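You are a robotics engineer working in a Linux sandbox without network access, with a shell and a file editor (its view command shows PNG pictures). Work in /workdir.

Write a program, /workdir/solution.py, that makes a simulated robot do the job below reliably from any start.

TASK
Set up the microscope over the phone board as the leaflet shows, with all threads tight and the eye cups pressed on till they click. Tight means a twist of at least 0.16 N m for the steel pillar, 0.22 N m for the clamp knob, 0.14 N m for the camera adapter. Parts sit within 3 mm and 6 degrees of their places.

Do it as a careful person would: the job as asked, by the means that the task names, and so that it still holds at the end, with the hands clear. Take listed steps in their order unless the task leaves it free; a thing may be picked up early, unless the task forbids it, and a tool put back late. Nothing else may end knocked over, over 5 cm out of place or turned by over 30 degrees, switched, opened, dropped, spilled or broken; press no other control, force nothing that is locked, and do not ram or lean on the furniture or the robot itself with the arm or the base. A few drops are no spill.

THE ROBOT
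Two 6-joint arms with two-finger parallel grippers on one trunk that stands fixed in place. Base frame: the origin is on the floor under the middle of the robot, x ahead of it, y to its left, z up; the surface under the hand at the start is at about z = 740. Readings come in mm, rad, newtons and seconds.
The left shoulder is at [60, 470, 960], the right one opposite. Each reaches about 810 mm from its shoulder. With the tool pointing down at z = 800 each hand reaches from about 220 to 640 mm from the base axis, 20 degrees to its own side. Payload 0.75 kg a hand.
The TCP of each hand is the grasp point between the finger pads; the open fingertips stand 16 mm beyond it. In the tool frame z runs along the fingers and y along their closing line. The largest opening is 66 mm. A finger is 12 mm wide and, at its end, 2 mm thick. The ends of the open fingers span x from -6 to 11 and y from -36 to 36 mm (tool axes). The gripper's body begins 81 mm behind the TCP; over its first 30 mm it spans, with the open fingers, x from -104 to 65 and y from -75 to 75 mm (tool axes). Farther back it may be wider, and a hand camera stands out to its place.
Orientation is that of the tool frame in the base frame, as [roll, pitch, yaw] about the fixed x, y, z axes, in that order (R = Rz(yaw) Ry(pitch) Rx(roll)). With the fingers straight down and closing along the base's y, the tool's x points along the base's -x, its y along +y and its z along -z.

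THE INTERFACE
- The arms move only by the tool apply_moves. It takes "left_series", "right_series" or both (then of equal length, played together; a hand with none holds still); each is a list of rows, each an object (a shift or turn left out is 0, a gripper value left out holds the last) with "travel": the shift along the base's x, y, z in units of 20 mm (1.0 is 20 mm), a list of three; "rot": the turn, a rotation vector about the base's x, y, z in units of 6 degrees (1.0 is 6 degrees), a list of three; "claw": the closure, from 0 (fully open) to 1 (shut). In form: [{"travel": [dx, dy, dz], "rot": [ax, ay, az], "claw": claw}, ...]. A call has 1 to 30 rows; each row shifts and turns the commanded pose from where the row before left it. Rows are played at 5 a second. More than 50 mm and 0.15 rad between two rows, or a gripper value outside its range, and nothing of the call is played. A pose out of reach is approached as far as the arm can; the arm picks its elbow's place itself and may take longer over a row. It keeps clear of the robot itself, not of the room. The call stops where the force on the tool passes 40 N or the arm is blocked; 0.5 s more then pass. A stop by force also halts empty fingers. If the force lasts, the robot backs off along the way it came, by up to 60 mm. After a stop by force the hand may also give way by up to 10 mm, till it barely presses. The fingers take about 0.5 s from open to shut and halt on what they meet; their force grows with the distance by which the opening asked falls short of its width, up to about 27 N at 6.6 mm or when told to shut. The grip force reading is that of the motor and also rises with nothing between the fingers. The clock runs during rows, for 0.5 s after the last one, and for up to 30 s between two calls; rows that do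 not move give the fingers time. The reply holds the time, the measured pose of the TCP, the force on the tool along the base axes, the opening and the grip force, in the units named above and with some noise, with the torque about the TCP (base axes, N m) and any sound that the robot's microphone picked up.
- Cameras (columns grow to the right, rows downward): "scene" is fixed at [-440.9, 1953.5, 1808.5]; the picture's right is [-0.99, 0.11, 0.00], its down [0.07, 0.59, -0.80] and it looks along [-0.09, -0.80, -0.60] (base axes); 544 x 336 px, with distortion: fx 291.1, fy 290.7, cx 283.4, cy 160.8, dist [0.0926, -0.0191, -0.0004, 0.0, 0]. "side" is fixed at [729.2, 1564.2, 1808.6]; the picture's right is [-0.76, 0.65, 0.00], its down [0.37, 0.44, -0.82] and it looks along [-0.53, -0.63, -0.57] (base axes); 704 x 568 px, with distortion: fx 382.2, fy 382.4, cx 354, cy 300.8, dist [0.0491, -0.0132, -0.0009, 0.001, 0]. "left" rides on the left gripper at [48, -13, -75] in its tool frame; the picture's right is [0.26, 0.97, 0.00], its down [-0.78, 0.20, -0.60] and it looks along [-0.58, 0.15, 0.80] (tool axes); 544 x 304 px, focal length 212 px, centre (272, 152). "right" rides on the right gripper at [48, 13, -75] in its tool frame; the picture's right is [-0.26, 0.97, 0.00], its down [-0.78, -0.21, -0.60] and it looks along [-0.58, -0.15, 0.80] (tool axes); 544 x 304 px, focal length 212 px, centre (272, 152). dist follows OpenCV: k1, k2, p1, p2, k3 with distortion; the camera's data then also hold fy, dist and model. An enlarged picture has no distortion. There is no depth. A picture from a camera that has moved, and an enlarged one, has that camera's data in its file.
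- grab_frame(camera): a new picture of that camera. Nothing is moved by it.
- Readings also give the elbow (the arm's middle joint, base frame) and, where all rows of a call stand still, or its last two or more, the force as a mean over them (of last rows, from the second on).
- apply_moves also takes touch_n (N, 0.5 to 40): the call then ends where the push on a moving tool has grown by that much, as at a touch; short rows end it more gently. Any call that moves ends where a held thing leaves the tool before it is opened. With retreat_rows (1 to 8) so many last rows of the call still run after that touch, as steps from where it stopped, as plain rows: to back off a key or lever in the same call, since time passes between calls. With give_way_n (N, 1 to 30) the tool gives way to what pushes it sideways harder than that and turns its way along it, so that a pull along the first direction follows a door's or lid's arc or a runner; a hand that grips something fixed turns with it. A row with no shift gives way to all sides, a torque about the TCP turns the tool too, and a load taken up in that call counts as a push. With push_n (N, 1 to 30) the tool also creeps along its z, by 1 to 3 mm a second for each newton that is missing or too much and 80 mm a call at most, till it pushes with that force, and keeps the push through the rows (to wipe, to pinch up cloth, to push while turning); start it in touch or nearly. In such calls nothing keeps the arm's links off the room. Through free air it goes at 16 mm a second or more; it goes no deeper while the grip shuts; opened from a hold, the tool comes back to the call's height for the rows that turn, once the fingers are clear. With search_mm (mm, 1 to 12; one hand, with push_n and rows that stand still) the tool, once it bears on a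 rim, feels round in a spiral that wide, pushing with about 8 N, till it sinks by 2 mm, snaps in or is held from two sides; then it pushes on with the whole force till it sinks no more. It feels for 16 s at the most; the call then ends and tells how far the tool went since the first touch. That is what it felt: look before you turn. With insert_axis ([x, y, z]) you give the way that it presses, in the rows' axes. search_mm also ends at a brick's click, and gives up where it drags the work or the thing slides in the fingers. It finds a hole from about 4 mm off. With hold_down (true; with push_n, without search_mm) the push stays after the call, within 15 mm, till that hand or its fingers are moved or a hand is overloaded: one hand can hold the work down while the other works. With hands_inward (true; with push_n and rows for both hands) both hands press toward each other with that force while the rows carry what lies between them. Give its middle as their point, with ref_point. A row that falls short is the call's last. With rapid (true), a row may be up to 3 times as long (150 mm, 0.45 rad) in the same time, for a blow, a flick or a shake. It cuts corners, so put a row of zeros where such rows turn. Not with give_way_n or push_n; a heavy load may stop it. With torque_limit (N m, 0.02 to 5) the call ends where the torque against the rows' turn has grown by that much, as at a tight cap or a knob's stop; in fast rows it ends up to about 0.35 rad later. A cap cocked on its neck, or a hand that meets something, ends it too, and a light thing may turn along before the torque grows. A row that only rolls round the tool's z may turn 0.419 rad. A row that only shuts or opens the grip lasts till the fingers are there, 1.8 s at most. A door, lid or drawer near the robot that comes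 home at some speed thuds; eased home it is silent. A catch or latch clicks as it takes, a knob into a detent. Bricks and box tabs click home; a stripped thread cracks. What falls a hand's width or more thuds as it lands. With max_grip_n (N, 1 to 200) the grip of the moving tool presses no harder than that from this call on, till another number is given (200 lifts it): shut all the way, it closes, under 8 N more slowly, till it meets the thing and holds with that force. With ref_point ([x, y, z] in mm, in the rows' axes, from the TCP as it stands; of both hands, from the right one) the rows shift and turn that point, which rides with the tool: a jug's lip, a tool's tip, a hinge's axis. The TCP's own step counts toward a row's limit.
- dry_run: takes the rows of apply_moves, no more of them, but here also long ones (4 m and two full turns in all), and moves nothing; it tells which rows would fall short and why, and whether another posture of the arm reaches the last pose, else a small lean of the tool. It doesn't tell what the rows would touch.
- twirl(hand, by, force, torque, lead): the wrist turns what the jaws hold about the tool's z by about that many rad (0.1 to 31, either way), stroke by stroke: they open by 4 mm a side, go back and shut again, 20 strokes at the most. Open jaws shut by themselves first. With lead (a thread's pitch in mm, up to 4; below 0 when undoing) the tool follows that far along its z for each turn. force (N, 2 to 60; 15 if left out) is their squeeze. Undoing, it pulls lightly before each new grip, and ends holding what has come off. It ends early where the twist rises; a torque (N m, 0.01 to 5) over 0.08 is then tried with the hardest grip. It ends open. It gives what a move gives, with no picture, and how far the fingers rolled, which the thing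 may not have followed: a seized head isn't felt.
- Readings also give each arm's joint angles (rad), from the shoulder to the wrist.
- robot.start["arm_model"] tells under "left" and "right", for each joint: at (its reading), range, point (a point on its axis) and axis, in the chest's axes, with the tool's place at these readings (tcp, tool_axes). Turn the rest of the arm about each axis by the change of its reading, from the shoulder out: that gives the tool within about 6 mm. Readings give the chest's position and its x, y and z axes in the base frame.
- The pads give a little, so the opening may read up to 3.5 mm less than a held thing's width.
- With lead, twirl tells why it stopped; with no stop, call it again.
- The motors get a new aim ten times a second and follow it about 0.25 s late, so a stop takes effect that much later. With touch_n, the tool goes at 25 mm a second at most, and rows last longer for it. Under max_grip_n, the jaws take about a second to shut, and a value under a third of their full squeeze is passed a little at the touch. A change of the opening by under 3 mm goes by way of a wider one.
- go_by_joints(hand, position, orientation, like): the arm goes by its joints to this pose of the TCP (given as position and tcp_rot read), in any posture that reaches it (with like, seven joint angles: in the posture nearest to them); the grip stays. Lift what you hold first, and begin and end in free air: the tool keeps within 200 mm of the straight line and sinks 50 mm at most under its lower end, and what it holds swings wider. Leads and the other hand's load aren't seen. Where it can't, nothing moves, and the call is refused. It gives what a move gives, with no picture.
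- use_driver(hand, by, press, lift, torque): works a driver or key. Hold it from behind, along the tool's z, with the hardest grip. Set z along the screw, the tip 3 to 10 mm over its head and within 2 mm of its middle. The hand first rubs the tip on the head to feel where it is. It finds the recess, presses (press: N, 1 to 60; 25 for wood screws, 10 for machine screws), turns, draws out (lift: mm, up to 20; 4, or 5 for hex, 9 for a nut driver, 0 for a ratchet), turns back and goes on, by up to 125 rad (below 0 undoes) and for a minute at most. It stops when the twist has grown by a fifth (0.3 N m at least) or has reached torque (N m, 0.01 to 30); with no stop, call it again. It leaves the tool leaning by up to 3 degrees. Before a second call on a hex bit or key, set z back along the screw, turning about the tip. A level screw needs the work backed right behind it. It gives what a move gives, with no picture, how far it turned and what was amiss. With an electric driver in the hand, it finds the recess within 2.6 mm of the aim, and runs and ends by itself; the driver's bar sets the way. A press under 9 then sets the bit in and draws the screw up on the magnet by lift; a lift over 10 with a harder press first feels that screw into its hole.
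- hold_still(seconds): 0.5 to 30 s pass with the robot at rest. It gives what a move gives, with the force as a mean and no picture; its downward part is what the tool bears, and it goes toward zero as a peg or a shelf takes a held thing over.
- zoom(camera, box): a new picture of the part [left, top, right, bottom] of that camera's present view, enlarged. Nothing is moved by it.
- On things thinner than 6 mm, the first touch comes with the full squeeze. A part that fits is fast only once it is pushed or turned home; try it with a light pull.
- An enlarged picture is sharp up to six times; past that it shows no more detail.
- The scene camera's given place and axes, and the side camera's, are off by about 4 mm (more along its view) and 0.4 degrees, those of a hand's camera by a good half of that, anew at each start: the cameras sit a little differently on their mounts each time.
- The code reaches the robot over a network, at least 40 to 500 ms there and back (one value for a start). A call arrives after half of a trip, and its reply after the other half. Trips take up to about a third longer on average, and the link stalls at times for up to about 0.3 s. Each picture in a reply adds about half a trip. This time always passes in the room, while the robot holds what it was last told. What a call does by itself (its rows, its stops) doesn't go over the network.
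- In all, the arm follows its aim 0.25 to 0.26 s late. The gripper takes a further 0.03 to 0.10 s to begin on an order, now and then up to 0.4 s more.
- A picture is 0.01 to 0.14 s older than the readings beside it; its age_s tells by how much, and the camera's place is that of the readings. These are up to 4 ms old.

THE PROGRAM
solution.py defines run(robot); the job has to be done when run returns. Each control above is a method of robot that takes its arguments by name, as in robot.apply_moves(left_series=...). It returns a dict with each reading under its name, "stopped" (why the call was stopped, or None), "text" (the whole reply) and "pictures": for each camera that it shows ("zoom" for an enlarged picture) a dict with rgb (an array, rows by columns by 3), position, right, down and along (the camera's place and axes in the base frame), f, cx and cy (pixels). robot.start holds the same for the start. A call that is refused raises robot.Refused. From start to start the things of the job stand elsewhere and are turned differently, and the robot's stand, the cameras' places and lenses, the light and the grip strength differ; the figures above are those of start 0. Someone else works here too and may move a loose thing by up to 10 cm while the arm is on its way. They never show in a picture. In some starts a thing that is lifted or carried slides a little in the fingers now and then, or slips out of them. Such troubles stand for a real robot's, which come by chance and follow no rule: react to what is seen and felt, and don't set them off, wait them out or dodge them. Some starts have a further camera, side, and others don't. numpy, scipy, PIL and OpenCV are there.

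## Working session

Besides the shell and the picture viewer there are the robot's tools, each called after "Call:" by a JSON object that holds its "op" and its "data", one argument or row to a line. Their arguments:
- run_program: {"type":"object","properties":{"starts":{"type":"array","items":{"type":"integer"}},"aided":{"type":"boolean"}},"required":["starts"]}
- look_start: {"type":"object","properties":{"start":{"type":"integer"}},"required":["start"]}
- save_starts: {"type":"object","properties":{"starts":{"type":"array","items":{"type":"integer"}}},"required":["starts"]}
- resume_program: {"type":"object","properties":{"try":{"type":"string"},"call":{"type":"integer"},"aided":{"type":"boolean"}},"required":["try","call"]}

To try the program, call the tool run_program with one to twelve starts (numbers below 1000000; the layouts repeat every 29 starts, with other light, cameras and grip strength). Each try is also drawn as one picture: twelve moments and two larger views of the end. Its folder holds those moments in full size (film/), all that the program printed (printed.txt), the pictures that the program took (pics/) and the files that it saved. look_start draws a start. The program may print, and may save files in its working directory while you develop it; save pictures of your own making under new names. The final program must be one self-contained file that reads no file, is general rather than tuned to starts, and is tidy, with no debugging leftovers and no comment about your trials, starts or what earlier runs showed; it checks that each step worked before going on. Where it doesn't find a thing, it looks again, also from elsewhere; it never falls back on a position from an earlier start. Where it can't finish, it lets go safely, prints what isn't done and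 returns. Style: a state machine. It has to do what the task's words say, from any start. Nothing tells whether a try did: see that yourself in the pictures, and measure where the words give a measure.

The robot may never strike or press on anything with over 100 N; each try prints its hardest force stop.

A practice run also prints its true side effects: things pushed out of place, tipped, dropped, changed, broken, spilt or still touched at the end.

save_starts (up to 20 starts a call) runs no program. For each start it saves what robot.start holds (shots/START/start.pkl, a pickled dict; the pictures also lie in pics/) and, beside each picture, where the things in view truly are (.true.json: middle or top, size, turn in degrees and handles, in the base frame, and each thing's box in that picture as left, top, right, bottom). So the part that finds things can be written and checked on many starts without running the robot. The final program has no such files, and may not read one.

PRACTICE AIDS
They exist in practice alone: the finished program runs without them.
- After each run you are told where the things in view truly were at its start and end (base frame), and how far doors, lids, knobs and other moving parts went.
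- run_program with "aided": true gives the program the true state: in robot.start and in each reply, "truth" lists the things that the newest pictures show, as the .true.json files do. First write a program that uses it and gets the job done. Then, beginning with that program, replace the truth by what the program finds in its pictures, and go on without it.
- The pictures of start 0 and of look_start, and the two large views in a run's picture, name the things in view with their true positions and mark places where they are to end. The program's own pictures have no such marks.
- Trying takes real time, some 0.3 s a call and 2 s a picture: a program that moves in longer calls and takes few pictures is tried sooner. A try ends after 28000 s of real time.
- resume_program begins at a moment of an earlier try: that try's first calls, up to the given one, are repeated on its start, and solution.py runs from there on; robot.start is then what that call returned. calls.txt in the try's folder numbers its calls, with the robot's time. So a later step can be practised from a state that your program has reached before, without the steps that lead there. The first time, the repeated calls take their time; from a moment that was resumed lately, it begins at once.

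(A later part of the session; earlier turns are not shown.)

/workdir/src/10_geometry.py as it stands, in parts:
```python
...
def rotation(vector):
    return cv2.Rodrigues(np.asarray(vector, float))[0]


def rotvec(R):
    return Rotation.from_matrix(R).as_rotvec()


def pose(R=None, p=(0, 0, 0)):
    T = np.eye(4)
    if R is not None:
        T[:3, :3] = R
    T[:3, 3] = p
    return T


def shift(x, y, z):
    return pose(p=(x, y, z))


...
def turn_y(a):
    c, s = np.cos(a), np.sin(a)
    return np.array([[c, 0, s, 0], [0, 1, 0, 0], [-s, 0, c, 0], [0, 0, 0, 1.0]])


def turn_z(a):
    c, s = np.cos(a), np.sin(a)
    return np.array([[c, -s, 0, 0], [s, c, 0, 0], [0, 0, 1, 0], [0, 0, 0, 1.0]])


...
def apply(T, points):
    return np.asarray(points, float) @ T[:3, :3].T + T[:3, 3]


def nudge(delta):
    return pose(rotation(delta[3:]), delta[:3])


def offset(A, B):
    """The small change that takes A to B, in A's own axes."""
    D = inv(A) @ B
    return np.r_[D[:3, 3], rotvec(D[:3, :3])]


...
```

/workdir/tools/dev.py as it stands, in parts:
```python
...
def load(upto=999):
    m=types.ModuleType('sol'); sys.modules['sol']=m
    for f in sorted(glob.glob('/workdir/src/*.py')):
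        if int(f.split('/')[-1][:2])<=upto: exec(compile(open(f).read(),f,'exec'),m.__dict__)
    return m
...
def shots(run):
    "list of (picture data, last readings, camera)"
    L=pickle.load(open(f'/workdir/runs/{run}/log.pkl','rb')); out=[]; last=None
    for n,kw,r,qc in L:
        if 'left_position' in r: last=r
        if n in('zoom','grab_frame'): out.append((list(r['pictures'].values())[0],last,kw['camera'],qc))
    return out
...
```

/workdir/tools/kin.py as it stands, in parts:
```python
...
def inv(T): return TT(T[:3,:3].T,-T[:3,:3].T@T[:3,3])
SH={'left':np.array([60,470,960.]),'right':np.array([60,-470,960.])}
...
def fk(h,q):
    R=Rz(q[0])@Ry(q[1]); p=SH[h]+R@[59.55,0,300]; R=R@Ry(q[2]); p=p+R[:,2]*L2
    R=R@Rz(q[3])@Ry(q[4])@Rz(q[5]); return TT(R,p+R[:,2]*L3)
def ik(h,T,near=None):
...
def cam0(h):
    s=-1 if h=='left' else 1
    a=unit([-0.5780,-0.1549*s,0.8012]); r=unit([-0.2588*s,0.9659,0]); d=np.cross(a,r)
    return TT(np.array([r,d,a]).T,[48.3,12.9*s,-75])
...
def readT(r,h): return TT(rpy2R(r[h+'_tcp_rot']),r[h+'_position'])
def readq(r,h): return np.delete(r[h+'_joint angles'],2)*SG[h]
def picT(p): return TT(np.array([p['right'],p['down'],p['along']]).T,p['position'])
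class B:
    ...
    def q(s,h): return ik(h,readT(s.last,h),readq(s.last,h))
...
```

```bash
cd /workdir; cp /tmp/cal.pkl tools/cal.pkl; cat > tools/calfit.py <<'EOF'
import sys; sys.path.insert(0,'/workdir/tools')
from dev import *
import kin as K
S=load(10); globals().update({k:v for k,v in vars(S).items() if not k.startswith('__')})
from scipy.optimize import least_squares
D=pickle.load(open('/workdir/tools/cal.pkl','rb'))
def frames(q):
    T=turn_z(q[0]); F=[T]; T=T@turn_y(q[1]); F.append(T); T=T@shift(59.55,0,300)@turn_y(q[2]); F.append(T)
    T=T@shift(0,0,200)@turn_z(q[3]); F.append(T); T=T@shift(0,0,100)@turn_y(q[4]); F.append(T); T=T@turn_z(q[5]); F.append(T); F.append(T@shift(0,0,199.74)); return F
AX=[2,1,1,2,1,2]
def grav(q):
    F=frames(q); ms=[(0.8,1,(20,0,200)),(0.32,2,(0,0,110)),(0.41,3,(0,0,50)),(0.11,4,(0,0,45)),(0.62,5,(-10,0,100))]
    t=np.zeros(6)
    for m,k,c in ms:
        p=apply(F[k],c)
        for j in range(k+1): t[j]+=np.cross((p-F[j][:3,3])/1000,[0,0,-9.81*m])@F[j][:3,AX[j]]
    return t
if __name__=='__main__':
  for run in ('012_start17','012_start15'):
    for h in ('right','left'):
        V=[d for d in D if d['run']==run and d['h']==h and d['share']>0.6]
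        Q=np.array([K.ik(h,K.readT(d['r'],h),K.readq(d['r'],h)) for d in V]); QC=np.array([d['qc'][h] for d in V]); G=np.array([grav(q) for q in Q])
        if h=='right': print('read q - ik',np.abs(Q-np.array([K.readq(d['r'],h) for d in V])).max(0)*1000)
        def model(x,i,mode):
            dq=x[:6]+x[6:12]*G[i]+x[21:27]*np.tanh(G[i]/0.03)+x[27:33]*(QC[i]-Q[i])
            return pose(p=K.SH[h]+x[18:21])@frames(Q[i]+dq)[-1]@K.cam0(h)@nudge(x[12:18])
        for mode,sg in (('offs',dict()),('flex',dict(f=1)),('flex+lash',dict(f=1,l=1)),('flex+lash+cmd',dict(f=1,l=1,c=1))):
            sig=np.r_[[0.03]*6,[0.03*sg.get('f',1e-6)]*6,[2]*3,[0.01]*3,[1]*3,[0.02*sg.get('l',1e-6)]*6,[1*sg.get('c',1e-6)]*6]
            def res(z,raw=False):
                x=z*sig; out=[]
                for i,d in enumerate(V):
                    e=offset(model(x,i,mode)@d['rel'],shift(518,-65,740))
                    cov=np.linalg.inv(d['info']+np.eye(6)*1e-4)+np.diag([.3,.3,.3,.002,.002,.002])**2
                    out.append(e if raw else np.linalg.cholesky(np.linalg.inv(cov)).T@e)
                return np.array(out) if raw else np.r_[np.concatenate(out),z]
            r=least_squares(res,np.zeros(33),loss='soft_l1'); x=r.x*sig; E=res(r.x,True)
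            print(run,h,mode,len(V),'cost',round(r.cost,1),'rms',np.sqrt((E**2).mean(0))*[1,1,1,57,57,57])
            print('   off',x[:6]*57.3,'flex',x[6:12]*57.3,'lash',x[21:27]*57.3,'cmd',x[27:33],'\n   cam',x[12:18]*[1,1,1,57,57,57],'sh',x[18:21])
        print('   raw',np.sqrt((res(np.zeros(33),True)**2).mean(0))*[1,1,1,57,57,57], 'G',G.min(0),G.max(0))
EOF
python3 tools/calfit.py
```

```text
read q - ik [1.43 4.03 7.07 6.76 5.19 6.2 ]
012_start17 right offs 45 cost 46.2 rms [0.24 0.35 0.31 0.15 0.07 0.07]
   off [ 0.29  0.39 -0.41 -0.73 -1.28 -6.04] flex [-0. -0.  0.  0. -0.  0.] lash [-0. -0. -0.  0.  0. -0.] cmd [-0.  0.  0.  0. -0.  0.] 
   cam [ 0.41  2.88 -1.27  0.32  0.2  -0.13] sh [-6.03 -0.17 -0.94]
012_start17 right flex 45 cost 43.6 rms [0.24 0.34 0.32 0.14 0.07 0.07]
   off [ 0.28  0.56 -0.48 -0.74 -1.28 -6.05] flex [ 0.   -0.01 -0.01  0.06  0.13  0.2 ] lash [ 0. -0. -0.  0. -0. -0.] cmd [-0.  0. -0.  0.  0.  0.] 
   cam [ 0.36  2.64 -0.99  0.3   0.2  -0.12] sh [-6.4  -0.28 -0.29]
012_start17 right flex+lash 45 cost 42.3 rms [0.24 0.33 0.31 0.14 0.07 0.07]
   off [ 0.28  0.38 -0.33 -0.74 -1.28 -6.05] flex [-0.   -0.01 -0.01 -0.02  0.24 -0.  ] lash [-0.    0.17 -0.14  0.03 -0.02  0.03] cmd [-0.  0.  0.  0.  0.  0.] 
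   cam [ 0.33  2.59 -0.91  0.3   0.2  -0.12] sh [-6.46 -0.31 -0.18]
012_start17 right flex+lash+cmd 45 cost 39.0 rms [0.24 0.32 0.3  0.13 0.07 0.07]
   off [ 0.29  0.39 -0.31 -0.74 -1.28 -6.04] flex [ 0.   -0.01 -0.01  0.06  0.23 -0.  ] lash [ 0.    0.17 -0.14  0.03 -0.02  0.04] cmd [0.02 0.02 0.03 0.07 0.07 0.05] 
   cam [ 0.34  2.56 -0.87  0.3   0.2  -0.12] sh [-6.39 -0.32 -0.24]
   raw [4.61 9.96 3.58 1.7  3.16 5.93] G [ 0.    3.58  2.34 -0.42 -0.36 -0.02] [0.   9.18 3.62 0.47 0.4  0.02]
012_start17 left offs 20 cost 21.1 rms [0.21 0.26 0.35 0.11 0.17 0.07]
   off [ 1.8   0.1   0.03 -4.    1.36 -1.77] flex [-0.  0. -0. -0. -0. -0.] lash [-0.  0. -0. -0. -0. -0.] cmd [ 0.  0. -0. -0. -0. -0.] 
   cam [0.09 1.19 3.13 0.3  0.26 0.  ] sh [ 0.53  0.58 -0.22]
012_start17 left flex 20 cost 17.9 rms [0.2  0.23 0.26 0.12 0.15 0.07]
   off [ 1.82  0.04  0.09 -4.01  1.42 -1.75] flex [ 0.    0.01 -0.03 -0.29 -0.2   0.09] lash [ 0. -0. -0. -0.  0.  0.] cmd [-0.  0. -0.  0.  0.  0.] 
   cam [ 0.16  1.76  2.2   0.29  0.25 -0.01] sh [ 0.68  0.22 -1.05]
012_start17 left flex+lash 20 cost 17.7 rms [0.21 0.23 0.27 0.11 0.15 0.07]
   off [ 1.82  0.03  0.05 -4.01  1.41 -1.74] flex [ 0.    0.01 -0.02 -0.25 -0.09  0.01] lash [ 0.    0.01  0.02 -0.01 -0.03  0.07] cmd [-0.  0.  0. -0.  0.  0.] 
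   cam [ 0.15  1.68  2.31  0.29  0.25 -0.01] sh [ 0.58  0.28 -0.87]
012_start17 left flex+lash+cmd 20 cost 16.9 rms [0.19 0.22 0.26 0.11 0.15 0.07]
   off [ 1.82  0.05  0.07 -4.01  1.43 -1.74] flex [-0.    0.01 -0.03 -0.23 -0.05  0.01] lash [ 0.    0.02  0.03 -0.01 -0.02  0.08] cmd [ 0.02  0.02  0.03  0.01  0.05 -0.  ] 
   cam [ 0.16  1.69  2.24  0.28  0.26 -0.01] sh [ 0.59  0.24 -1.  ]
   raw [ 7.76 12.6  10.66  2.16  4.15  4.58] G [ 0.    5.67  3.13 -0.33 -0.17 -0.02] [0.   9.1  3.74 0.28 0.37 0.01]
read q - ik [1.51 3.07 6.86 8.4  3.67 9.05]
012_start15 right offs 45 cost 171.6 rms [1.32 1.02 1.33 0.21 0.19 0.1 ]
   off [ 0.79  0.37 -0.06 -3.45  1.63  2.37] flex [ 0. -0. -0.  0. -0. -0.] lash [-0.  0. -0.  0. -0. -0.] cmd [ 0. -0.  0.  0.  0. -0.] 
   cam [-1.17  1.12 -2.36  0.29 -0.1   0.23] sh [ 4.41  4.43 -0.51]
012_start15 right flex 45 cost 160.0 rms [1.27 0.99 1.32 0.21 0.18 0.1 ]
   off [ 0.79  0.87 -0.03 -3.46  1.67  2.36] flex [-0.   -0.03 -0.1   0.08  0.1  -0.03] lash [ 0.  0.  0.  0. -0. -0.] cmd [ 0. -0. -0.  0.  0.  0.] 
   cam [-1.24  0.7  -1.65  0.29 -0.09  0.24] sh [3.39 3.61 0.8 ]
012_start15 right flex+lash 45 cost 158.3 rms [1.26 0.99 1.31 0.21 0.18 0.1 ]
   off [ 0.77  0.62 -0.04 -3.45  1.67  2.34] flex [-0.   -0.03 -0.09  0.03  0.25  0.  ] lash [ 0.    0.27 -0.02  0.01 -0.05 -0.01] cmd [ 0. -0. -0.  0.  0.  0.] 
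   cam [-1.24  0.56 -1.43  0.29 -0.09  0.23] sh [3.1  3.66 1.2 ]
012_start15 right flex+lash+cmd 45 cost 156.7 rms [1.24 0.97 1.31 0.21 0.17 0.1 ]
   off [ 0.79  0.6   0.   -3.46  1.68  2.36] flex [-0.   -0.03 -0.11  0.06  0.32  0.  ] lash [-0.    0.26  0.    0.01 -0.06  0.  ] cmd [0.02 0.   0.   0.02 0.07 0.05] 
   cam [-1.22  0.52 -1.4   0.29 -0.09  0.23] sh [3.23 3.61 1.16]
   raw [ 7.47 13.75  6.7   3.08  1.36  1.54] G [ 0.    3.61  2.83 -0.26 -0.37 -0.02] [0.   9.2  3.62 0.47 0.4  0.02]
012_start15 left offs 20 cost 16.8 rms [0.16 0.2  0.25 0.12 0.11 0.06]
   off [-0.24  0.19 -0.18  1.22 -0.36  1.05] flex [ 0.  0. -0. -0.  0.  0.] lash [ 0.  0. -0.  0.  0.  0.] cmd [ 0.  0. -0. -0. -0.  0.] 
   cam [1.31 1.22 1.26 0.   0.01 0.03] sh [-2.79 -0.98 -1.78]
012_start15 left flex 20 cost 16.5 rms [0.17 0.19 0.24 0.12 0.12 0.06]
   off [-0.25  0.08 -0.01  1.22 -0.38  1.04] flex [ 0.    0.01 -0.04  0.08  0.11 -0.05] lash [-0.  0.  0. -0.  0. -0.] cmd [-0.  0. -0. -0.  0.  0.] 
   cam [1.26 1.09 1.5  0.01 0.01 0.04] sh [-2.75 -0.97 -1.64]
012_start15 left flex+lash 20 cost 16.0 rms [0.15 0.19 0.25 0.12 0.12 0.06]
   off [-0.25  0.03  0.06  1.22 -0.38  1.05] flex [-0.    0.01 -0.07 -0.06  0.18 -0.01] lash [-0.    0.01  0.03  0.04 -0.01 -0.2 ] cmd [0. 0. 0. 0. 0. 0.] 
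   cam [ 1.25  1.03  1.55 -0.    0.02  0.04] sh [-2.76 -0.96 -1.59]
012_start15 left flex+lash+cmd 20 cost 14.0 rms [0.13 0.16 0.25 0.11 0.12 0.05]
   off [-0.24  0.18 -0.07  1.22 -0.37  1.05] flex [-0.    0.   -0.04 -0.05  0.25 -0.  ] lash [ 0.    0.08 -0.03  0.04 -0.01 -0.05] cmd [0.01 0.01 0.04 0.04 0.1  0.04] 
   cam [ 1.25  0.88  1.71 -0.03  0.02  0.05] sh [-3.12 -0.64 -1.02]
   raw [2.83 3.25 3.97 0.88 1.51 1.45] G [ 0.    6.14  3.11 -0.33 -0.17 -0.  ] [0.   9.35 3.73 0.36 0.37 0.01]
```

```bash
cd /workdir; cat > /tmp/c2.py <<'EOF'
import sys; sys.path.insert(0,'/workdir/tools')
from calfit import *
for run,h in (('012_start15','right'),('012_start17','right')):
    V=[d for d in D if d['run']==run and d['h']==h]
    Q=np.array([K.ik(h,K.readT(d['r'],h),K.readq(d['r'],h)) for d in V]); QC=np.array([d['qc'][h] for d in V])
    sig=np.r_[[0.03]*6,[2]*3,[0.01]*3,[4]*3,[1.5]*4]
    def res(z,raw=False):
        x=z*sig; out=[]
        for i,d in enumerate(V):
            q=Q[i]+x[:6]
            T=pose(p=K.SH[h]+x[12:15])@turn_z(q[0])@shift(x[15],0,0)@turn_y(q[1])@shift(59.55,0,300+x[16])@turn_y(q[2])@shift(0,0,300+x[17])@turn_z(q[3])@turn_y(q[4])@turn_z(q[5])@shift(0,0,199.74)
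            e=offset(T@K.cam0(h)@nudge(x[6:12])@d['rel'],shift(518,-65,740))
            cov=np.linalg.inv(d['info']+np.eye(6)*1e-4)+np.diag([.2,.2,.2,.001,.001,.001])**2
            out.append(e if raw else np.linalg.cholesky(np.linalg.inv(cov)).T@e)
        return np.array(out) if raw else np.r_[np.concatenate(out),z]
    r=least_squares(res,np.zeros(19),loss='cauchy'); x=r.x*sig; E=res(r.x,True)
    print(x[:6]*57.3,x[6:12]*[1,1,1,57,57,57],x[12:])
    if '15' in run:
      for i in range(len(V)): print(i,Q[i],E[i]*[1,1,1,57,57,57],round(V[i]['share'],2))
    print('given cam in tool:',offset(K.readT(V[0]['r'],h)@K.cam0(h),V[0]['cam'])*[1,1,1,57,57,57],offset(K.readT(V[9]['r'],h)@K.cam0(h),V[9]['cam'])*[1,1,1,57,57,57])
EOF
python3 /tmp/c2.py; python3 -c "
import pickle
for s in (0,15,17):
    d=pickle.load(open(f'/workdir/shots/{s}/start.pkl','rb')); print(d['arm_model']['right'])
"
```

```text
[ 0.81  0.32 -0.03 -3.44  1.65  2.45] [-1.27  0.94 -1.92  0.3  -0.05  0.17] [ 3.93  3.74 -0.33  0.14  0.22  0.76  0.  ]
0 [ 1.09  0.58  1.39 -0.57  1.05  1.44] [ 0.2  -0.31 -0.12  0.    0.09 -0.02] 0.88
1 [ 0.95  0.96  0.49 -0.24  1.67  1.33] [-1.51 -0.86 -0.71 -0.02  0.11 -0.16] 0.89
2 [ 0.8   1.02  0.53 -0.06  1.57  0.98] [-0.81 -0.48  0.02 -0.09 -0.11 -0.02] 0.89
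3 [ 0.4  -0.03  2.43  1.99  0.49  0.82] [-0.05 -0.34  0.45 -0.29  0.06  0.09] 0.87
4 [ 0.96  0.01  2.18 -0.54  0.46  0.84] [-0.31 -0.02 -0.36 -0.02  0.08 -0.03] 0.86
5 [ 0.75  0.73  0.76 -0.07  1.43 -2.79] [-0.18 -0.09  0.34 -0.4  -0.26 -0.03] 0.92
6 [ 0.65  1.03  0.43  0.06  1.68 -1.68] [-1.82 -0.97 -0.37  0.05 -0.04 -0.14] 0.87
7 [ 0.57  1.05  0.41  0.21  1.7  -1.49] [-1.98 -1.46 -0.67 -0.1  -0.1  -0.25] 0.86
8 [ 0.56  0.93  0.37  0.14  1.85 -1.32] [-3.03 -1.61 -0.73  0.01 -0.04 -0.33] 0.89
9 [ 0.68  0.72  1.13  0.04  1.09 -1.64] [ 7.    5.86  8.6   0.88 -1.05  0.06] 0.88
10 [ 0.78  0.14  2.09 -0.13  0.34  0.19] [ 0.04  0.12 -0.29  0.    0.    0.04] 0.85
11 [ 0.89  0.82  0.94 -0.25  1.3   1.16] [ 0.28  0.02  0.21 -0.05 -0.06  0.04] 0.88
12 [ 0.69  0.76  0.86  0.03  1.5  -0.71] [-0.2  -0.11  0.3  -0.02  0.04  0.01] 0.86
13 [0.72 0.42 1.6  0.13 0.75 0.81] [ 0.18 -0.18  0.06 -0.05 -0.03  0.02] 0.9
14 [ 0.85 -0.02  2.   -0.14  0.7   0.28] [ 0.16  0.03 -0.04 -0.05 -0.02  0.05] 0.86
15 [ 0.72  0.41  1.36  0.03  1.18 -0.16] [-0.34 -0.43  1.56 -0.39  0.14 -0.06] 0.86
16 [0.43 0.52 1.07 0.5  1.32 1.99] [ 0.22  0.1   0.16 -0.45 -0.15  0.02] 0.92
17 [ 0.98  0.84  0.82 -0.32  1.44  1.39] [-0.07 -0.04 -0.24 -0.08  0.05 -0.03] 0.9
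18 [ 0.76  0.77  0.85 -0.01  1.49  0.14] [-0.16  0.24  0.06  0.04 -0.06 -0.08] 0.86
19 [ 0.98  0.64  1.56 -0.88  0.71 -2.08] [0.11 0.08 0.13 0.15 0.12 0.1 ] 0.87
20 [ 0.85  0.38  1.74 -0.25  0.62  0.49] [ 0.06  0.13  0.18  0.08 -0.03  0.09] 0.86
21 [ 0.5  -0.09  2.36  1.7   0.31  1.21] [-0.35 -0.19  0.29 -0.36  0.11  0.02] 0.88
22 [ 0.86 -0.05  2.19 -0.29  0.44  0.44] [-0.24 -0.09 -0.07 -0.01  0.04 -0.  ] 0.87
23 [ 1.02  0.48  1.71 -0.75  0.7   1.39] [ 0.63 -0.58  0.08  0.08 -0.08 -0.07] 0.87
24 [ 0.91  0.55  1.07 -0.13  1.41  0.76] [-0.15 -0.29  0.18 -0.12  0.02 -0.08] 0.91
25 [ 0.61  0.12  1.78  0.18  0.91 -0.46] [ 0.2  -0.47  0.56 -0.16 -0.02 -0.06] 0.83
26 [ 1.28  0.89  0.98 -0.77  1.42  1.99] [ 0.02 -0.08 -0.33  0.19  0.08  0.08] 0.86
27 [ 0.65  0.83  0.95  0.13  1.3  -0.88] [ 0.16 -0.03  0.13 -0.03  0.02  0.02] 0.82
28 [ 0.84  0.84  0.77 -0.26  1.44 -1.99] [ 0.15 -0.13  0.37 -0.11  0.01 -0.01] 0.87
29 [ 0.71  0.86  0.68  0.02  1.6  -0.51] [ 0.11  0.03  0.35 -0.01 -0.02 -0.05] 0.88
30 [ 0.74 -0.01  2.05 -0.18  0.36 -2.91] [-0.62 -0.2   0.26 -0.38  0.3   0.08] 0.89
31 [ 0.93  0.59  0.98 -0.15  1.39  1.59] [ 0.02  0.4  -0.08 -0.06  0.03 -0.01] 0.9
32 [ 0.42  0.56  1.15  0.33  1.38 -1.31] [-0.12 -0.2  -0.08 -0.24 -0.    0.09] 0.89
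33 [ 0.68  0.71  0.69  0.03  1.73 -0.63] [-0.25  0.02  0.53 -0.15  0.09  0.  ] 0.88
34 [ 0.88  0.59  1.49 -0.5   0.73 -2.14] [-0.2   0.15 -0.26 -0.01  0.19  0.14] 0.87
35 [ 0.88  0.6   0.98 -0.1   1.47  0.67] [-0.29  0.05  0.09 -0.07  0.09 -0.02] 0.9
36 [ 0.73  1.1   0.38 -0.    1.69 -0.64] [-3.11 -1.97 -0.17  0.14  0.03 -0.26] 0.83
37 [ 0.87  0.47  1.87 -1.15  0.32 -1.67] [-0.32  0.09 -0.23 -0.08  0.24  0.14] 0.84
38 [ 0.81  0.41  1.34 -0.06  1.22  0.24] [-0.13  0.07  0.18  0.02  0.08  0.06] 0.89
39 [ 0.91  0.9   0.85 -0.4   1.35 -1.7 ] [-0.21 -0.06  0.11 -0.11  0.02  0.01] 0.86
40 [ 0.85  0.93  0.71 -0.15  1.46  1.13] [ 0.17  0.28 -0.14 -0.02 -0.08 -0.11] 0.89
41 [ 1.07  0.47  1.6  -0.84  0.91 -1.59] [-0.08 -0.4   0.15 -0.03  0.2  -0.02] 0.89
42 [ 1.06  0.54  1.51 -0.61  0.92  1.38] [ 0.19  0.14 -0.03  0.15 -0.02  0.1 ] 0.88
43 [ 0.72  0.45  1.46 -0.08  0.88 -2.13] [ 0.24  0.04  0.46 -0.13  0.05  0.06] 0.92
44 [ 0.68  0.36  1.63  0.12  0.83 -0.32] [ 0.27 -0.1   0.16 -0.05 -0.08 -0.04] 0.82
given cam in tool: [-0.27  0.45  0.7   0.28  0.07 -0.12] [ 0.02  0.64  0.47  0.01  0.11 -0.12]
[ 0.25  0.37 -0.41 -0.73 -1.28 -6.21] [ 0.46  2.88 -1.23  0.32  0.12 -0.01] [-6.3   0.03 -1.18 -0.02  0.1   0.03  0.  ]
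given cam in tool: [-0.35  0.46  0.67  0.18  0.18 -0.08] [ 0.05  0.2   0.26  0.07  0.06 -0.14]
{'at': [0.57561, 0.20804, 0.0, 1.40447, 0.00017, 1.55055, 0.5702], 'range': [[-3.05433, 3.05433], [-1.81514, 1.22173], [0.0, 0.0], [0.03491, 3.10669], [-3.05433, 3.05433], [-1.8326, 2.19911], [-3.05433, 3.05433]], 'point': [[60.0, -470.0, -48.1], [60.0, -470.0, 0.0], [60.0, -470.0, 0.0], [160.9, -404.5, 281.2], [328.5, -295.8, 272.9], [412.3, -241.4, 268.7], [410.4, -242.6, 164.0]], 'axis': [[0.0, 0.0, 1.0], [-0.5443, 0.8389, 0.0], [0.0, 0.0, 0.0], [-0.5443, 0.8389, 0.0], [0.8382, 0.5438, -0.0417], [-0.5443, 0.8389, 0.0002], [-0.0182, -0.0115, -0.9998]], 'slides': [False, False, False, False, False, False, False], 'tcp': [408.8, -243.7, 69.0], 'tool_axes': [[-0.9998, -0.0045, 0.0174], [-0.0047, 0.9999, -0.0114], [-0.0174, -0.0115, -0.9998]]}
{'at': [0.74316, 0.26791, 0.0, 1.42419, 0.00122, 1.47149, 0.7381], 'range': [[-3.05433, 3.05433], [-1.81514, 1.22173], [0.0, 0.0], [0.03491, 3.10669], [-3.05433, 3.05433], [-1.8326, 2.19911], [-3.05433, 3.05433]], 'point': [[60.0, -470.0, -48.1], [60.0, -470.0, 0.0], [60.0, -470.0, 0.0], [160.8, -377.4, 273.5], [306.9, -243.1, 249.3], [380.0, -175.9, 237.2], [378.2, -177.4, 132.5]], 'axis': [[0.0, 0.0, 1.0], [-0.6767, 0.7363, 0.0], [0.0, 0.0, 0.0], [-0.6767, 0.7363, 0.0], [0.7309, 0.6717, -0.1209], [-0.6766, 0.7364, 0.0011], [-0.0169, -0.014, -0.9998]], 'slides': [False, False, False, False, False, False, False], 'tcp': [376.7, -178.7, 37.6], 'tool_axes': [[-0.9999, -0.0042, 0.0162], [-0.0044, 0.9999, -0.0139], [-0.0161, -0.014, -0.9998]]}
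{'at': [0.90879, 0.3084, 0.0, 1.42105, 0.00087, 1.43431, 0.90164], 'range': [[-3.05433, 3.05433], [-1.81514, 1.22173], [0.0, 0.0], [0.03491, 3.10669], [-3.05433, 3.05433], [-1.8326, 2.19911], [-3.05433, 3.05433]], 'point': [[60.0, -470.0, -48.0], [60.0, -470.0, 0.0], [60.0, -470.0, 0.0], [150.9, -353.4, 267.8], [272.3, -197.7, 236.2], [333.0, -119.8, 220.4], [331.5, -121.5, 115.6]], 'axis': [[0.0, 0.0, 1.0], [-0.7887, 0.6147, 0.0], [0.0, 0.0, 0.0], [-0.7887, 0.6147, 0.0], [0.607, 0.7788, -0.158], [-0.7886, 0.6148, 0.0009], [-0.0143, -0.0169, -0.9998]], 'slides': [False, False, False, False, False, False, False], 'tcp': [330.2, -123.2, 20.7], 'tool_axes': [[-0.9999, -0.0061, 0.0136], [-0.0064, 0.9998, -0.0168], [-0.0135, -0.0169, -0.9998]]}
```

```bash
cd /workdir; cat > /tmp/c2.py <<'EOF'
import sys; sys.path.insert(0,'/workdir/tools')
from calfit import *
for s in range(0,20,3):
    d=pickle.load(open(f'/workdir/shots/{s}/start.pkl','rb'))
    print(s,[offset(K.readT(d,h)@K.cam0(h),picT(d['pictures'][h]))*[1,1,1,57,57,57] for h in ('right','left')])
for run,h in (('012_start15','right'),('012_start17','right'),('012_start15','left'),('012_start17','left')):
    V=[d for d in D if d['run']==run and d['h']==h]
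    Q=np.array([K.ik(h,d['cam']@inv(K.cam0(h)),K.readq(d['r'],h)) for d in V]); QC=np.array([d['qc'][h] for d in V])
    sig=np.r_[[0.03]*6,[2]*3,[0.01]*3,[4]*3,[0.005]*2]
    def res(z,raw=False):
        x=z*sig; out=[]
        for i,d in enumerate(V):
            q=Q[i]+x[:6]
            T=pose(rotation([x[15],x[16],0]),p=K.SH[h]+x[12:15])@frames(q)[-1]
            e=offset(T@K.cam0(h)@nudge(x[6:12])@d['rel'],shift(518,-65,740))
            cov=np.linalg.inv(d['info']+np.eye(6)*1e-4)+np.diag([.2,.2,.2,.001,.001,.001])**2
            out.append(e if raw else np.linalg.cholesky(np.linalg.inv(cov)).T@e)
        return np.array(out) if raw else np.r_[np.concatenate(out),z]
    r=least_squares(res,np.zeros(17),loss='cauchy'); x=r.x*sig; E=res(r.x,True)
    print(run,h,x[:6]*57.3,x[6:12]*[1,1,1,57,57,57],x[12:15],x[15:]*57.3, np.sqrt((E**2).mean(0))*[1,1,1,57,57,57])
    if '15' in run and h=='right':
      for i in (1,2,6,7,8,9,10,15,36,40): print(i,Q[i],E[i]*[1,1,1,57,57,57],offset(K.readT(V[i]['r'],h)@K.cam0(h),V[i]['cam'])*[1,1,1,57,57,57],V[i]['r']['right_wrist_force'],Q[i]-QC[i])
EOF
python3 /tmp/c2.py
```

```text
0 [array([-0.11,  0.6 ,  0.61,  0.08,  0.09, -0.1 ]), array([ 1.06,  1.55,  1.33,  0.1 , -0.18,  0.13])]
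3 [array([-0.14,  0.51,  0.67,  0.17,  0.13, -0.12]), array([-0.96,  1.6 ,  0.79,  0.13, -0.09,  0.18])]
6 [array([-0.29,  0.13,  0.36,  0.06,  0.19, -0.1 ]), array([-0.56, -0.5 , -0.38,  0.08, -0.03,  0.07])]
9 [array([ 0.05,  0.46,  0.47,  0.  ,  0.11, -0.19]), array([ 0.26, -1.16, -1.05,  0.09, -0.11,  0.1 ])]
12 [array([-0.11,  0.72,  0.64,  0.13,  0.02, -0.13]), array([ 0.31,  2.31,  1.58,  0.16, -0.1 ,  0.1 ])]
15 [array([-0.03,  0.73,  0.45,  0.3 ,  0.14, -0.15]), array([ 2.65,  0.67,  0.35,  0.26, -0.06,  0.19])]
18 [array([ 0.01,  0.65,  0.76,  0.24,  0.15, -0.15]), array([1.39, 1.8 , 1.72, 0.14, 0.01, 0.23])]
012_start15 right [ 0.89  0.05  0.02 -3.46  1.65  2.73] [-1.2   0.3  -2.38  0.13 -0.03  0.18] [5.17 3.98 0.17] [-0.31  0.07] [1.34 1.05 1.27 0.18 0.17 0.08]
1 [ 0.95  0.95  0.49 -0.23  1.67  1.33] [-1.57 -0.8   0.05 -0.03  0.1  -0.21] [-0.21  0.36  0.77  0.32  0.15 -0.14] [-4.9, -6.9, -1.2] [-0.    0.02  0.01  0.   -0.    0.  ]
2 [ 0.79  1.02  0.53 -0.06  1.57  0.97] [-1.03 -0.17  0.04 -0.03 -0.04 -0.11] [-0.38  0.58  0.61  0.22  0.22 -0.17] [5.1, 5.0, 0.5] [-0.    0.03  0.01  0.01 -0.01 -0.  ]
6 [ 0.65  1.03  0.42  0.06  1.68 -1.68] [-1.93 -0.88 -0.72  0.07 -0.02 -0.13] [-0.37  0.33  0.42 -0.03  0.12 -0.16] [8.0, 6.0, 0.0] [ 0.01  0.04  0.   -0.    0.   -0.01]
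7 [ 0.57  1.05  0.4   0.2   1.71 -1.49] [-1.7  -1.15 -0.85  0.07 -0.09 -0.21] [-0.08  0.59  0.69  0.1   0.17 -0.08] [-6.9, -4.5, -0.6] [ 0.    0.03 -0.02 -0.    0.02 -0.01]
8 [ 0.56  0.94  0.35  0.14  1.86 -1.32] [-2.57 -1.45 -1.46  0.07 -0.05 -0.24] [ 0.05  0.55  0.01  0.01  0.18 -0.04] [-1.9, -0.7, -1.9] [ 0.01  0.05 -0.03 -0.    0.02  0.  ]
9 [ 0.69  0.72  1.13  0.04  1.09 -1.64] [ 7.25  6.12  8.    0.92 -1.03  0.06] [ 0.02  0.64  0.47  0.01  0.11 -0.12] [5.3, 4.9, 0.1] [-0.    0.04 -0.02  0.    0.01  0.  ]
10 [ 0.78  0.14  2.09 -0.12  0.34  0.18] [ 0.04  0.12 -0.36  0.04 -0.01  0.04] [ 0.08  0.31  0.64  0.19  0.11 -0.04] [3.1, 2.1, -1.4] [-0.01  0.03 -0.01  0.03  0.01 -0.03]
15 [ 0.72  0.41  1.36  0.03  1.18 -0.17] [-0.25 -0.51  1.16 -0.38  0.13 -0.05] [-0.24  0.79  0.46  0.16  0.23 -0.03] [-4.2, -3.4, -0.1] [ 0.    0.01  0.02 -0.   -0.    0.01]
36 [ 0.73  1.12  0.34  0.    1.71 -0.65] [-2.93 -2.31 -0.58  0.12  0.06 -0.22] [-0.01  0.79  0.54  0.05  0.24 -0.09] [-5.5, -5.6, 0.6] [ 0.    0.01  0.03  0.   -0.01  0.  ]
40 [ 0.85  0.93  0.7  -0.15  1.46  1.13] [-0.61  0.11 -0.22 -0.01 -0.01 -0.04] [ 0.52  0.86  0.7   0.25  0.13 -0.04] [0.2, 2.0, 0.2] [ 0.    0.01  0.01  0.01 -0.01 -0.01]
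012_start17 right [ 0.28  0.35 -0.41 -0.75 -1.26 -5.99] [ 0.43  2.29 -1.63  0.2   0.12 -0.01] [-6.27  0.15 -0.84] [-0.06 -0.02] [0.2  0.27 0.26 0.14 0.07 0.06]
012_start15 left [-0.38  0.34 -0.29  1.21 -0.3   0.73] [ 1.37  0.93  0.51 -0.11 -0.01 -0.01] [-1.31 -2.6  -3.8 ] [-0.04 -0.32] [0.14 0.18 0.2  0.13 0.08 0.03]
012_start17 left [ 1.32  0.86 -0.13 -4.06  1.37 -2.5 ] [ 0.33  1.57  1.61  0.2   0.18 -0.02] [ 1.5   3.18 -2.11] [-0.3  -0.71] [0.24 0.18 0.3  0.1  0.07 0.03]
```

```bash
cd /workdir; cat > /tmp/c2.py <<'EOF'
import sys; sys.path.insert(0,'/workdir/tools')
from calfit import *
for run,h in (('012_start15','right'),('012_start17','right'),('012_start15','left'),('012_start17','left')):
  V=[d for d in D if d['run']==run and d['h']==h]
  Q=np.array([K.ik(h,d['cam']@inv(K.cam0(h)),K.readq(d['r'],h)) for d in V]); QC=np.array([d['qc'][h] for d in V])
  G=np.array([grav(q) for q in Q])
  for mode in (0,1):
    sig=np.r_[[0.03]*6,[2]*3,[0.01]*3,[4]*3,[0.005]*2]
    def res(z,raw=False):
        x=z*sig; out=[]
        for i,d in enumerate(V):
            if mode==0: q=Q[i]+x[:6]; T=pose(p=K.SH[h]+x[12:15])@frames(q)[-1]
            else:
                q=K.ik(h,pose(p=x[12:15])@K.fk(h,Q[i]),Q[i]); q=Q[i] if q is None else q; T=K.fk(h,q+x[:6])
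            e=offset(T@K.cam0(h)@nudge(x[6:12])@d['rel'],shift(518,-65,740))
            cov=np.linalg.inv(d['info']+np.eye(6)*1e-4)+np.diag([.2,.2,.2,.001,.001,.001])**2
            out.append(e if raw else np.linalg.cholesky(np.linalg.inv(cov)).T@e)
        return np.array(out) if raw else np.r_[np.concatenate(out),z]
    r=least_squares(res,np.zeros(17),loss='cauchy'); x=r.x*sig; E=res(r.x,True)
    print(run,h,mode,round(r.cost,1),x[:6]*57.3,x[6:12]*[1,1,1,57,57,57],x[12:15], np.sqrt((E**2).mean(0))*[1,1,1,57,57,57])
  if h=='right':
      for i in np.argsort(Q[:,2])[:8]: print(i,Q[i],E[i]*[1,1,1,57,57,57],(K.readq(V[i]['r'],h)-Q[i])*57.3)
sh=shots('012_start15')
for i in (8,9,10): print({k:v for k,v in sh[i][0].items() if k!='rgb'},sh[i][1]['time_s'], sh[i][1]['stopped'])
EOF
python3 /tmp/c2.py; sed -n 15,25p runs/012_start15/calls.txt | cut -c1-250
```

```text
012_start15 right 0 82.2 [ 0.71  0.34 -0.05 -3.49  1.65  2.53] [-1.09  0.64 -2.89  0.14 -0.07  0.14] [ 4.11  4.78 -0.68] [1.34 1.04 1.28 0.22 0.18 0.08]
012_start15 right 1 79.0 [ 1.04  0.43 -0.08 -3.5   1.63  2.78] [-1.09  0.36 -2.69  0.13 -0.04  0.16] [6.43 2.34 0.46] [1.65 1.   1.26 0.22 0.21 0.11]
36 [ 0.73  1.12  0.34  0.    1.71 -0.65] [ 3.58  0.05 -0.01  0.02 -0.01 -0.31] [-0.02 -1.08  2.23 -0.16 -1.21  0.1 ]
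8 [ 0.56  0.94  0.35  0.14  1.86 -1.32] [ 3.76  0.86 -0.88 -0.07 -0.16 -0.33] [-0.04 -0.41  0.9  -0.07 -0.56 -0.01]
7 [ 0.57  1.05  0.4   0.2   1.71 -1.49] [ 4.73  1.2  -0.22 -0.07 -0.2  -0.3 ] [-0.08 -0.5   0.85 -0.05 -0.55  0.03]
6 [ 0.65  1.03  0.42  0.06  1.68 -1.68] [ 4.45  1.49 -0.13 -0.06 -0.12 -0.23] [-0.02 -0.37  0.79 -0.01 -0.36  0.07]
1 [ 0.95  0.95  0.49 -0.23  1.67  1.33] [-0.69 -0.61  0.3  -0.14 -0.03 -0.  ] [ 0.12 -0.02  0.05 -0.27  0.12  0.27]
2 [ 0.79  1.02  0.53 -0.06  1.57  0.97] [-0.7  -0.22  0.21 -0.12 -0.14  0.06] [ 0.12 -0.25  0.3  -0.26 -0.1   0.35]
29 [ 0.71  0.86  0.67  0.02  1.61 -0.51] [-0.04 -0.18  0.38 -0.07 -0.04  0.01] [ 0.   -0.45  0.74 -0.13 -0.41  0.16]
33 [ 0.68  0.72  0.68  0.03  1.73 -0.64] [-0.39 -0.37  0.76 -0.22  0.05  0.03] [-0.06 -0.45  0.69 -0.09 -0.35  0.14]
012_start17 right 0 30.8 [ 0.23  0.38 -0.42 -0.75 -1.26 -6.04] [ 0.44  2.36 -1.65  0.21  0.11 -0.02] [-6.53  0.38 -0.9 ] [0.2  0.27 0.26 0.15 0.07 0.06]
012_start17 right 1 31.9 [ 0.23  0.38 -0.42 -0.75 -1.25 -6.03] [ 0.49  2.2  -1.5   0.21  0.1  -0.03] [-6.45  0.26 -0.67] [0.22 0.27 0.24 0.16 0.07 0.06]
29 [ 0.67  1.1   0.41  0.09  1.64 -1.34] [-0.35 -0.29 -0.23 -0.01 -0.04  0.04] [-0.09 -0.29  0.47  0.03 -0.23  0.14]
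10 [ 0.57  1.04  0.43  0.21  1.69 -1.48] [-0.31 -0.08  0.02 -0.09 -0.04  0.01] [-0.03 -0.14  0.22  0.02 -0.09  0.08]
14 [ 0.55  0.89  0.43  0.14  1.82 -1.31] [-0.5  -0.4  -0.13 -0.16 -0.07 -0.  ] [-0.08 -0.22  0.29  0.07 -0.17  0.15]
7 [ 0.65  0.99  0.46  0.06  1.67 -1.68] [-0.49 -0.31  0.   -0.18 -0.03  0.06] [-0.06 -0.1   0.25  0.06 -0.09  0.08]
20 [0.45 1.02 0.49 0.54 1.63 1.63] [-0.59 -0.6  -0.13 -0.14 -0.07  0.04] [ 0.08  0.12 -0.39 -0.14  0.22  0.35]
1 [ 0.95  0.94  0.51 -0.23  1.66  1.33] [-0.05 -0.04 -0.14 -0.13 -0.02 -0.08] [ 0.14  0.05 -0.12 -0.07  0.08  0.22]
2 [ 0.79  1.    0.54 -0.06  1.57  0.98] [-0.01  0.34 -0.01 -0.05 -0.06 -0.01] [ 0.1  -0.04 -0.04 -0.1   0.05  0.32]
39 [ 0.45  0.99  0.66  0.44  1.53 -1.63] [ 0.09  0.2   0.01 -0.   -0.04 -0.01] [-0.12  0.06 -0.12  0.03 -0.01  0.1 ]
012_start15 left 0 14.1 [-0.12  0.06 -0.24  1.23 -0.3   1.01] [ 1.3   0.66  0.85 -0.12  0.02  0.04] [-3.16 -4.13 -3.51] [0.14 0.21 0.21 0.1  0.1  0.04]
012_start15 left 1 14.2 [-0.1   0.07 -0.24  1.23 -0.29  1.02] [ 1.3   0.71  0.76 -0.12  0.02  0.04] [-3.19 -4.26 -3.48] [0.12 0.22 0.22 0.11 0.1  0.05]
012_start17 left 0 19.6 [ 1.68  0.08  0.04 -4.02  1.35 -2.08] [0.15 0.81 2.89 0.21 0.25 0.03] [-0.81  1.13 -0.59] [0.22 0.2  0.38 0.12 0.19 0.05]
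012_start17 left 1 19.5 [ 1.62  0.11  0.04 -4.02  1.34 -2.11] [0.17 0.83 2.81 0.21 0.25 0.02] [-0.24  1.52 -0.34] [0.22 0.2  0.37 0.12 0.19 0.05]
{'position': array([ 533.4, -205.5, 1040.8]), 'right': array([-0.99, -0.09,  0.07]), 'down': array([-0.01,  0.73,  0.68]), 'along': array([-0.11,  0.68, -0.73]), 'f': 359.7, 'cx': 282.5, 'cy': 258.4, 'age_s': 0.051} 35.5 None
{'position': array([ 509.8, -159. ,  934. ]), 'right': array([-0.88, -0.45, -0.18]), 'down': array([-0.45,  0.62,  0.65]), 'along': array([-0.18,  0.65, -0.74]), 'f': 359.6, 'cx': 291.2, 'cy': 256.9, 'age_s': 0.032} 37.7 None
{'position': array([ 313.3, -204.1,  933.8]), 'right': array([-0.46,  0.88,  0.14]), 'down': array([0.38, 0.05, 0.92]), 'along': array([ 0.8 ,  0.48, -0.36]), 'f': 359.6, 'cx': 262.7, 'cy': 254.0, 'age_s': 0.033} 41.9 None
15 31.4 s apply_moves
16 31.6 s zoom
17 33.4 s apply_moves
18 33.6 s zoom
19 35.5 s apply_moves
20 35.6 s zoom
21 37.7 s apply_moves
22 37.9 s zoom
23 41.9 s apply_moves
24 42.1 s zoom
25 45.1 s apply_moves
```

```bash
cd /workdir; cat > /tmp/c2.py <<'EOF'
import sys; sys.path.insert(0,'/workdir/tools')
from calfit import *
for run,h in (('012_start15','right'),('012_start17','right'),('012_start15','left'),('012_start17','left')):
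  V=[d for d in D if d['run']==run and d['h']==h]
  Q=np.array([K.readq(d['r'],h) for d in V]); QC=np.array([d['qc'][h] for d in V])
  dd=np.array([np.r_[K.readT(d['r'],h)[:3,3]-K.fk(h,q)[:3,3],57.3*rotvec(K.readT(d['r'],h)[:3,:3]@K.fk(h,q)[:3,:3].T)] for d,q in zip(V,Q)]); print('pose-fk',dd.mean(0),dd.std(0))
  G=np.array([grav(q) for q in Q])
  for mode in (0,1):
    sig=np.r_[[0.03]*6,[2]*3,[0.01]*3,[4]*3,[0.001*mode+1e-7]*6]
    def res(z,raw=False):
        x=z*sig; out=[]
        for i,d in enumerate(V):
            q=Q[i]+x[:6]+x[15:21]*G[i]; T=pose(p=K.SH[h]+x[12:15])@frames(q)[-1]
            e=offset(T@K.cam0(h)@nudge(x[6:12])@d['rel'],shift(518,-65,740))
            cov=np.linalg.inv(d['info']+np.eye(6)*1e-4)+np.diag([.2,.2,.2,.001,.001,.001])**2
            out.append(e if raw else np.linalg.cholesky(np.linalg.inv(cov)).T@e)
        return np.array(out) if raw else np.r_[np.concatenate(out),z]
    r=least_squares(res,np.zeros(21),loss='cauchy'); x=r.x*sig; E=res(r.x,True)
    print(run,h,mode,round(r.cost,1),x[:6]*57.3,x[6:12]*[1,1,1,57,57,57],x[12:15],x[15:]*57.3, np.sqrt((E**2).mean(0))*[1,1,1,57,57,57])
  if h=='right':
      for i in np.argsort(Q[:,2])[:6]: print(i,Q[i],E[i]*[1,1,1,57,57,57],dd[i])
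      print(E[9],dd[9])
print(V[0]['r'].keys()); print(V[0]['r']['text'])
EOF
python3 /tmp/c2.py
```

```text
pose-fk [ 0.07  0.03 -0.05  0.01 -0.01 -0.04] [0.26 0.29 0.39 0.06 0.05 0.06]
012_start15 right 0 110.2 [ 0.81  0.36 -0.04 -3.42  1.65  2.51] [-1.1   0.86 -2.28  0.24 -0.06  0.15] [ 4.78  4.34 -0.33] [-0. -0.  0.  0. -0.  0.] [1.3  1.11 1.3  0.21 0.18 0.1 ]
012_start15 right 1 106.8 [ 0.77  0.59 -0.43 -3.41  1.63  2.46] [-1.21  0.93 -2.24  0.25 -0.06  0.16] [ 4.4   4.35 -0.  ] [-0.   -0.02  0.1   0.01 -0.22  0.  ] [1.29 1.09 1.3  0.21 0.17 0.1 ]
8 [ 0.56  0.93  0.37  0.14  1.85 -1.32] [-2.99 -1.63 -0.62 -0.07 -0.05 -0.31] [-0.01  0.05  0.12  0.01 -0.01 -0.02]
36 [ 0.73  1.1   0.38 -0.    1.69 -0.64] [-3.06 -1.63  0.19  0.11  0.05 -0.3 ] [-0.03  0.05  0.45  0.05 -0.   -0.08]
7 [ 0.57  1.04  0.41  0.2   1.7  -1.49] [-2.57 -1.31 -1.32 -0.16  0.03 -0.17] [-0.22 -0.   -0.58  0.03  0.14  0.04]
6 [ 0.65  1.02  0.43  0.06  1.67 -1.68] [-1.08 -0.82 -0.01 -0.01 -0.12 -0.2 ] [ 0.47 -0.04  0.44  0.02 -0.05 -0.09]
1 [ 0.95  0.95  0.49 -0.23  1.67  1.33] [-1.19 -0.02 -0.08  0.02  0.03 -0.14] [ 0.11  0.48  0.42  0.03 -0.09 -0.  ]
2 [ 0.8   1.02  0.54 -0.06  1.57  0.98] [-1.   -0.11 -0.82 -0.11 -0.04 -0.03] [-0.09  0.26 -0.77 -0.03  0.05 -0.04]
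[ 6.47  6.14  8.14  0.01 -0.02  0.  ] [-0.25  0.18 -0.22 -0.    0.08  0.04]
pose-fk [ 0.02 -0.    0.03  0.01 -0.   -0.03] [0.3  0.26 0.36 0.07 0.06 0.07]
012_start17 right 0 76.0 [ 0.29  0.4  -0.46 -0.78 -1.27 -6.12] [ 0.52  2.8  -1.31  0.28  0.13 -0.01] [-6.22 -0.14 -1.06] [-0. -0.  0. -0. -0. -0.] [0.43 0.43 0.49 0.14 0.08 0.08]
012_start17 right 1 74.1 [ 0.3   0.69 -0.66 -0.79 -1.28 -6.11] [ 0.47  2.65 -1.16  0.27  0.13 -0.01] [-6.53 -0.43 -0.28] [ 0.   -0.02  0.02  0.02 -0.01  0.  ] [0.44 0.45 0.51 0.13 0.07 0.08]
29 [ 0.67  1.09  0.41  0.09  1.64 -1.33] [-0.43  0.14 -0.64  0.01  0.01  0.18] [-0.11  0.15 -0.33 -0.02  0.03  0.04]
10 [ 0.57  1.04  0.43  0.21  1.68 -1.48] [-0.09 -0.11 -0.23 -0.06  0.    0.03] [ 0.33  0.04 -0.08  0.03  0.01 -0.03]
14 [ 0.55  0.88  0.44  0.14  1.82 -1.31] [-0.9  -0.56 -0.74 -0.21 -0.02  0.13] [-0.15  0.28 -0.71  0.05  0.03  0.04]
7 [ 0.65  0.99  0.46  0.06  1.67 -1.67] [ 0.02  0.04  0.44 -0.12 -0.04  0.09] [ 0.04  0.08  0.25 -0.   -0.04 -0.07]
20 [0.45 1.02 0.48 0.54 1.64 1.64] [-0.7  -0.4  -0.19 -0.07  0.01  0.11] [-0.09 -0.03  0.15  0.04  0.03 -0.07]
1 [ 0.95  0.94  0.51 -0.23  1.67  1.33] [ 0.35 -0.82 -0.49 -0.2   0.08 -0.11] [ 0.51 -0.47 -0.17 -0.13  0.   -0.15]
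[-0.26 -0.29 -0.42 -0.    0.    0.  ] [ 0.09 -0.05 -0.31 -0.03  0.09  0.01]
pose-fk [-0.05  0.   -0.15  0.01  0.05  0.02] [0.33 0.28 0.43 0.06 0.06 0.06]
012_start15 left 0 34.9 [-0.14 -0.15  0.12  1.23 -0.31  1.11] [ 1.37  1.72  0.65 -0.03  0.01  0.04] [-3.08 -2.87 -4.12] [-0. -0. -0.  0.  0.  0.] [0.41 0.33 0.49 0.11 0.11 0.07]
012_start15 left 1 32.5 [-0.12  0.61  0.37  1.24 -0.21  1.11] [ 1.22  1.47  0.5  -0.05  0.    0.03] [-4.01 -1.83 -2.34] [ 0.   -0.03 -0.24 -0.01  0.   -0.  ] [0.56 0.28 0.54 0.11 0.08 0.09]
pose-fk [-0.01 -0.12 -0.02 -0.01  0.01  0.02] [0.36 0.3  0.41 0.06 0.07 0.06]
012_start17 left 0 39.7 [ 1.78  0.13  0.01 -4.    1.28 -1.83] [ 0.41  0.57  4.9   0.31  0.17 -0.03] [-0.16  1.59  1.5 ] [-0.  0.  0.  0. -0.  0.] [0.55 0.45 0.43 0.12 0.17 0.08]
012_start17 left 1 39.1 [ 1.79 -0.17  0.16 -4.    1.28 -1.81] [ 0.44  0.84  4.48  0.31  0.17 -0.04] [0.22 0.92 0.59] [ 0.    0.02  0.   -0.01 -0.01  0.  ] [0.52 0.42 0.4  0.12 0.18 0.08]
dict_keys(['stopped', 'text', 'time_s', 'left_position', 'left_tcp_rot', 'left_wrist_force', 'left_mean force', 'left_moment', 'left_grip_width', 'left_grip_force', 'left_joint angles', 'left_elbow', 'right_position', 'right_tcp_rot', 'right_wrist_force', 'right_mean force', 'right_moment', 'right_grip_width', 'right_grip_force', 'right_joint angles', 'right_elbow', "left joints allow a turn about the tool's z of", 'chest position', 'chest axes', 'truth', 'pictures'])
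time_s: 201.9
left_position: [403.8, -3.2, 916.9]
left_tcp_rot: [3.129, 0.381, 2.571]
left_wrist_force: [-3.7, 6.3, 0.4]
left_mean force: [-3.6, 5.19, -0.71]
left_moment: [0.02, 0.09, 0.04]
left_grip_width: 65.8
left_grip_force: 0.1
left_joint angles: [0.998, 0.63, 0.0, 1.159, -0.194, 1.018, 0.504]
left_elbow: [182.4, 282.0, 1169.2]
right_position: [351.6, -478.6, 1074.8]
right_tcp_rot: [3.14, -0.019, 3.14]
right_wrist_force: [2.8, 0.1, 0.8]
right_mean force: [3.06, 0.41, 1.01]
right_moment: [-0.04, -0.04, -0.01]
right_grip_width: 65.8
right_grip_force: 0.0
right_joint angles: [-0.03, -0.209, 0.0, 1.752, 0.0, 1.62, -0.028]
right_elbow: [57.1, -469.4, 1264.0]
left joints allow a turn about the tool's z of: [3.491, -2.443]
chest position: [-0.1, 0.1, 959.9]
chest axes: [[1.0, 0.0, 0.0], [0.0, 1.0, 0.0], [0.0, 0.0, 1.0]]
```

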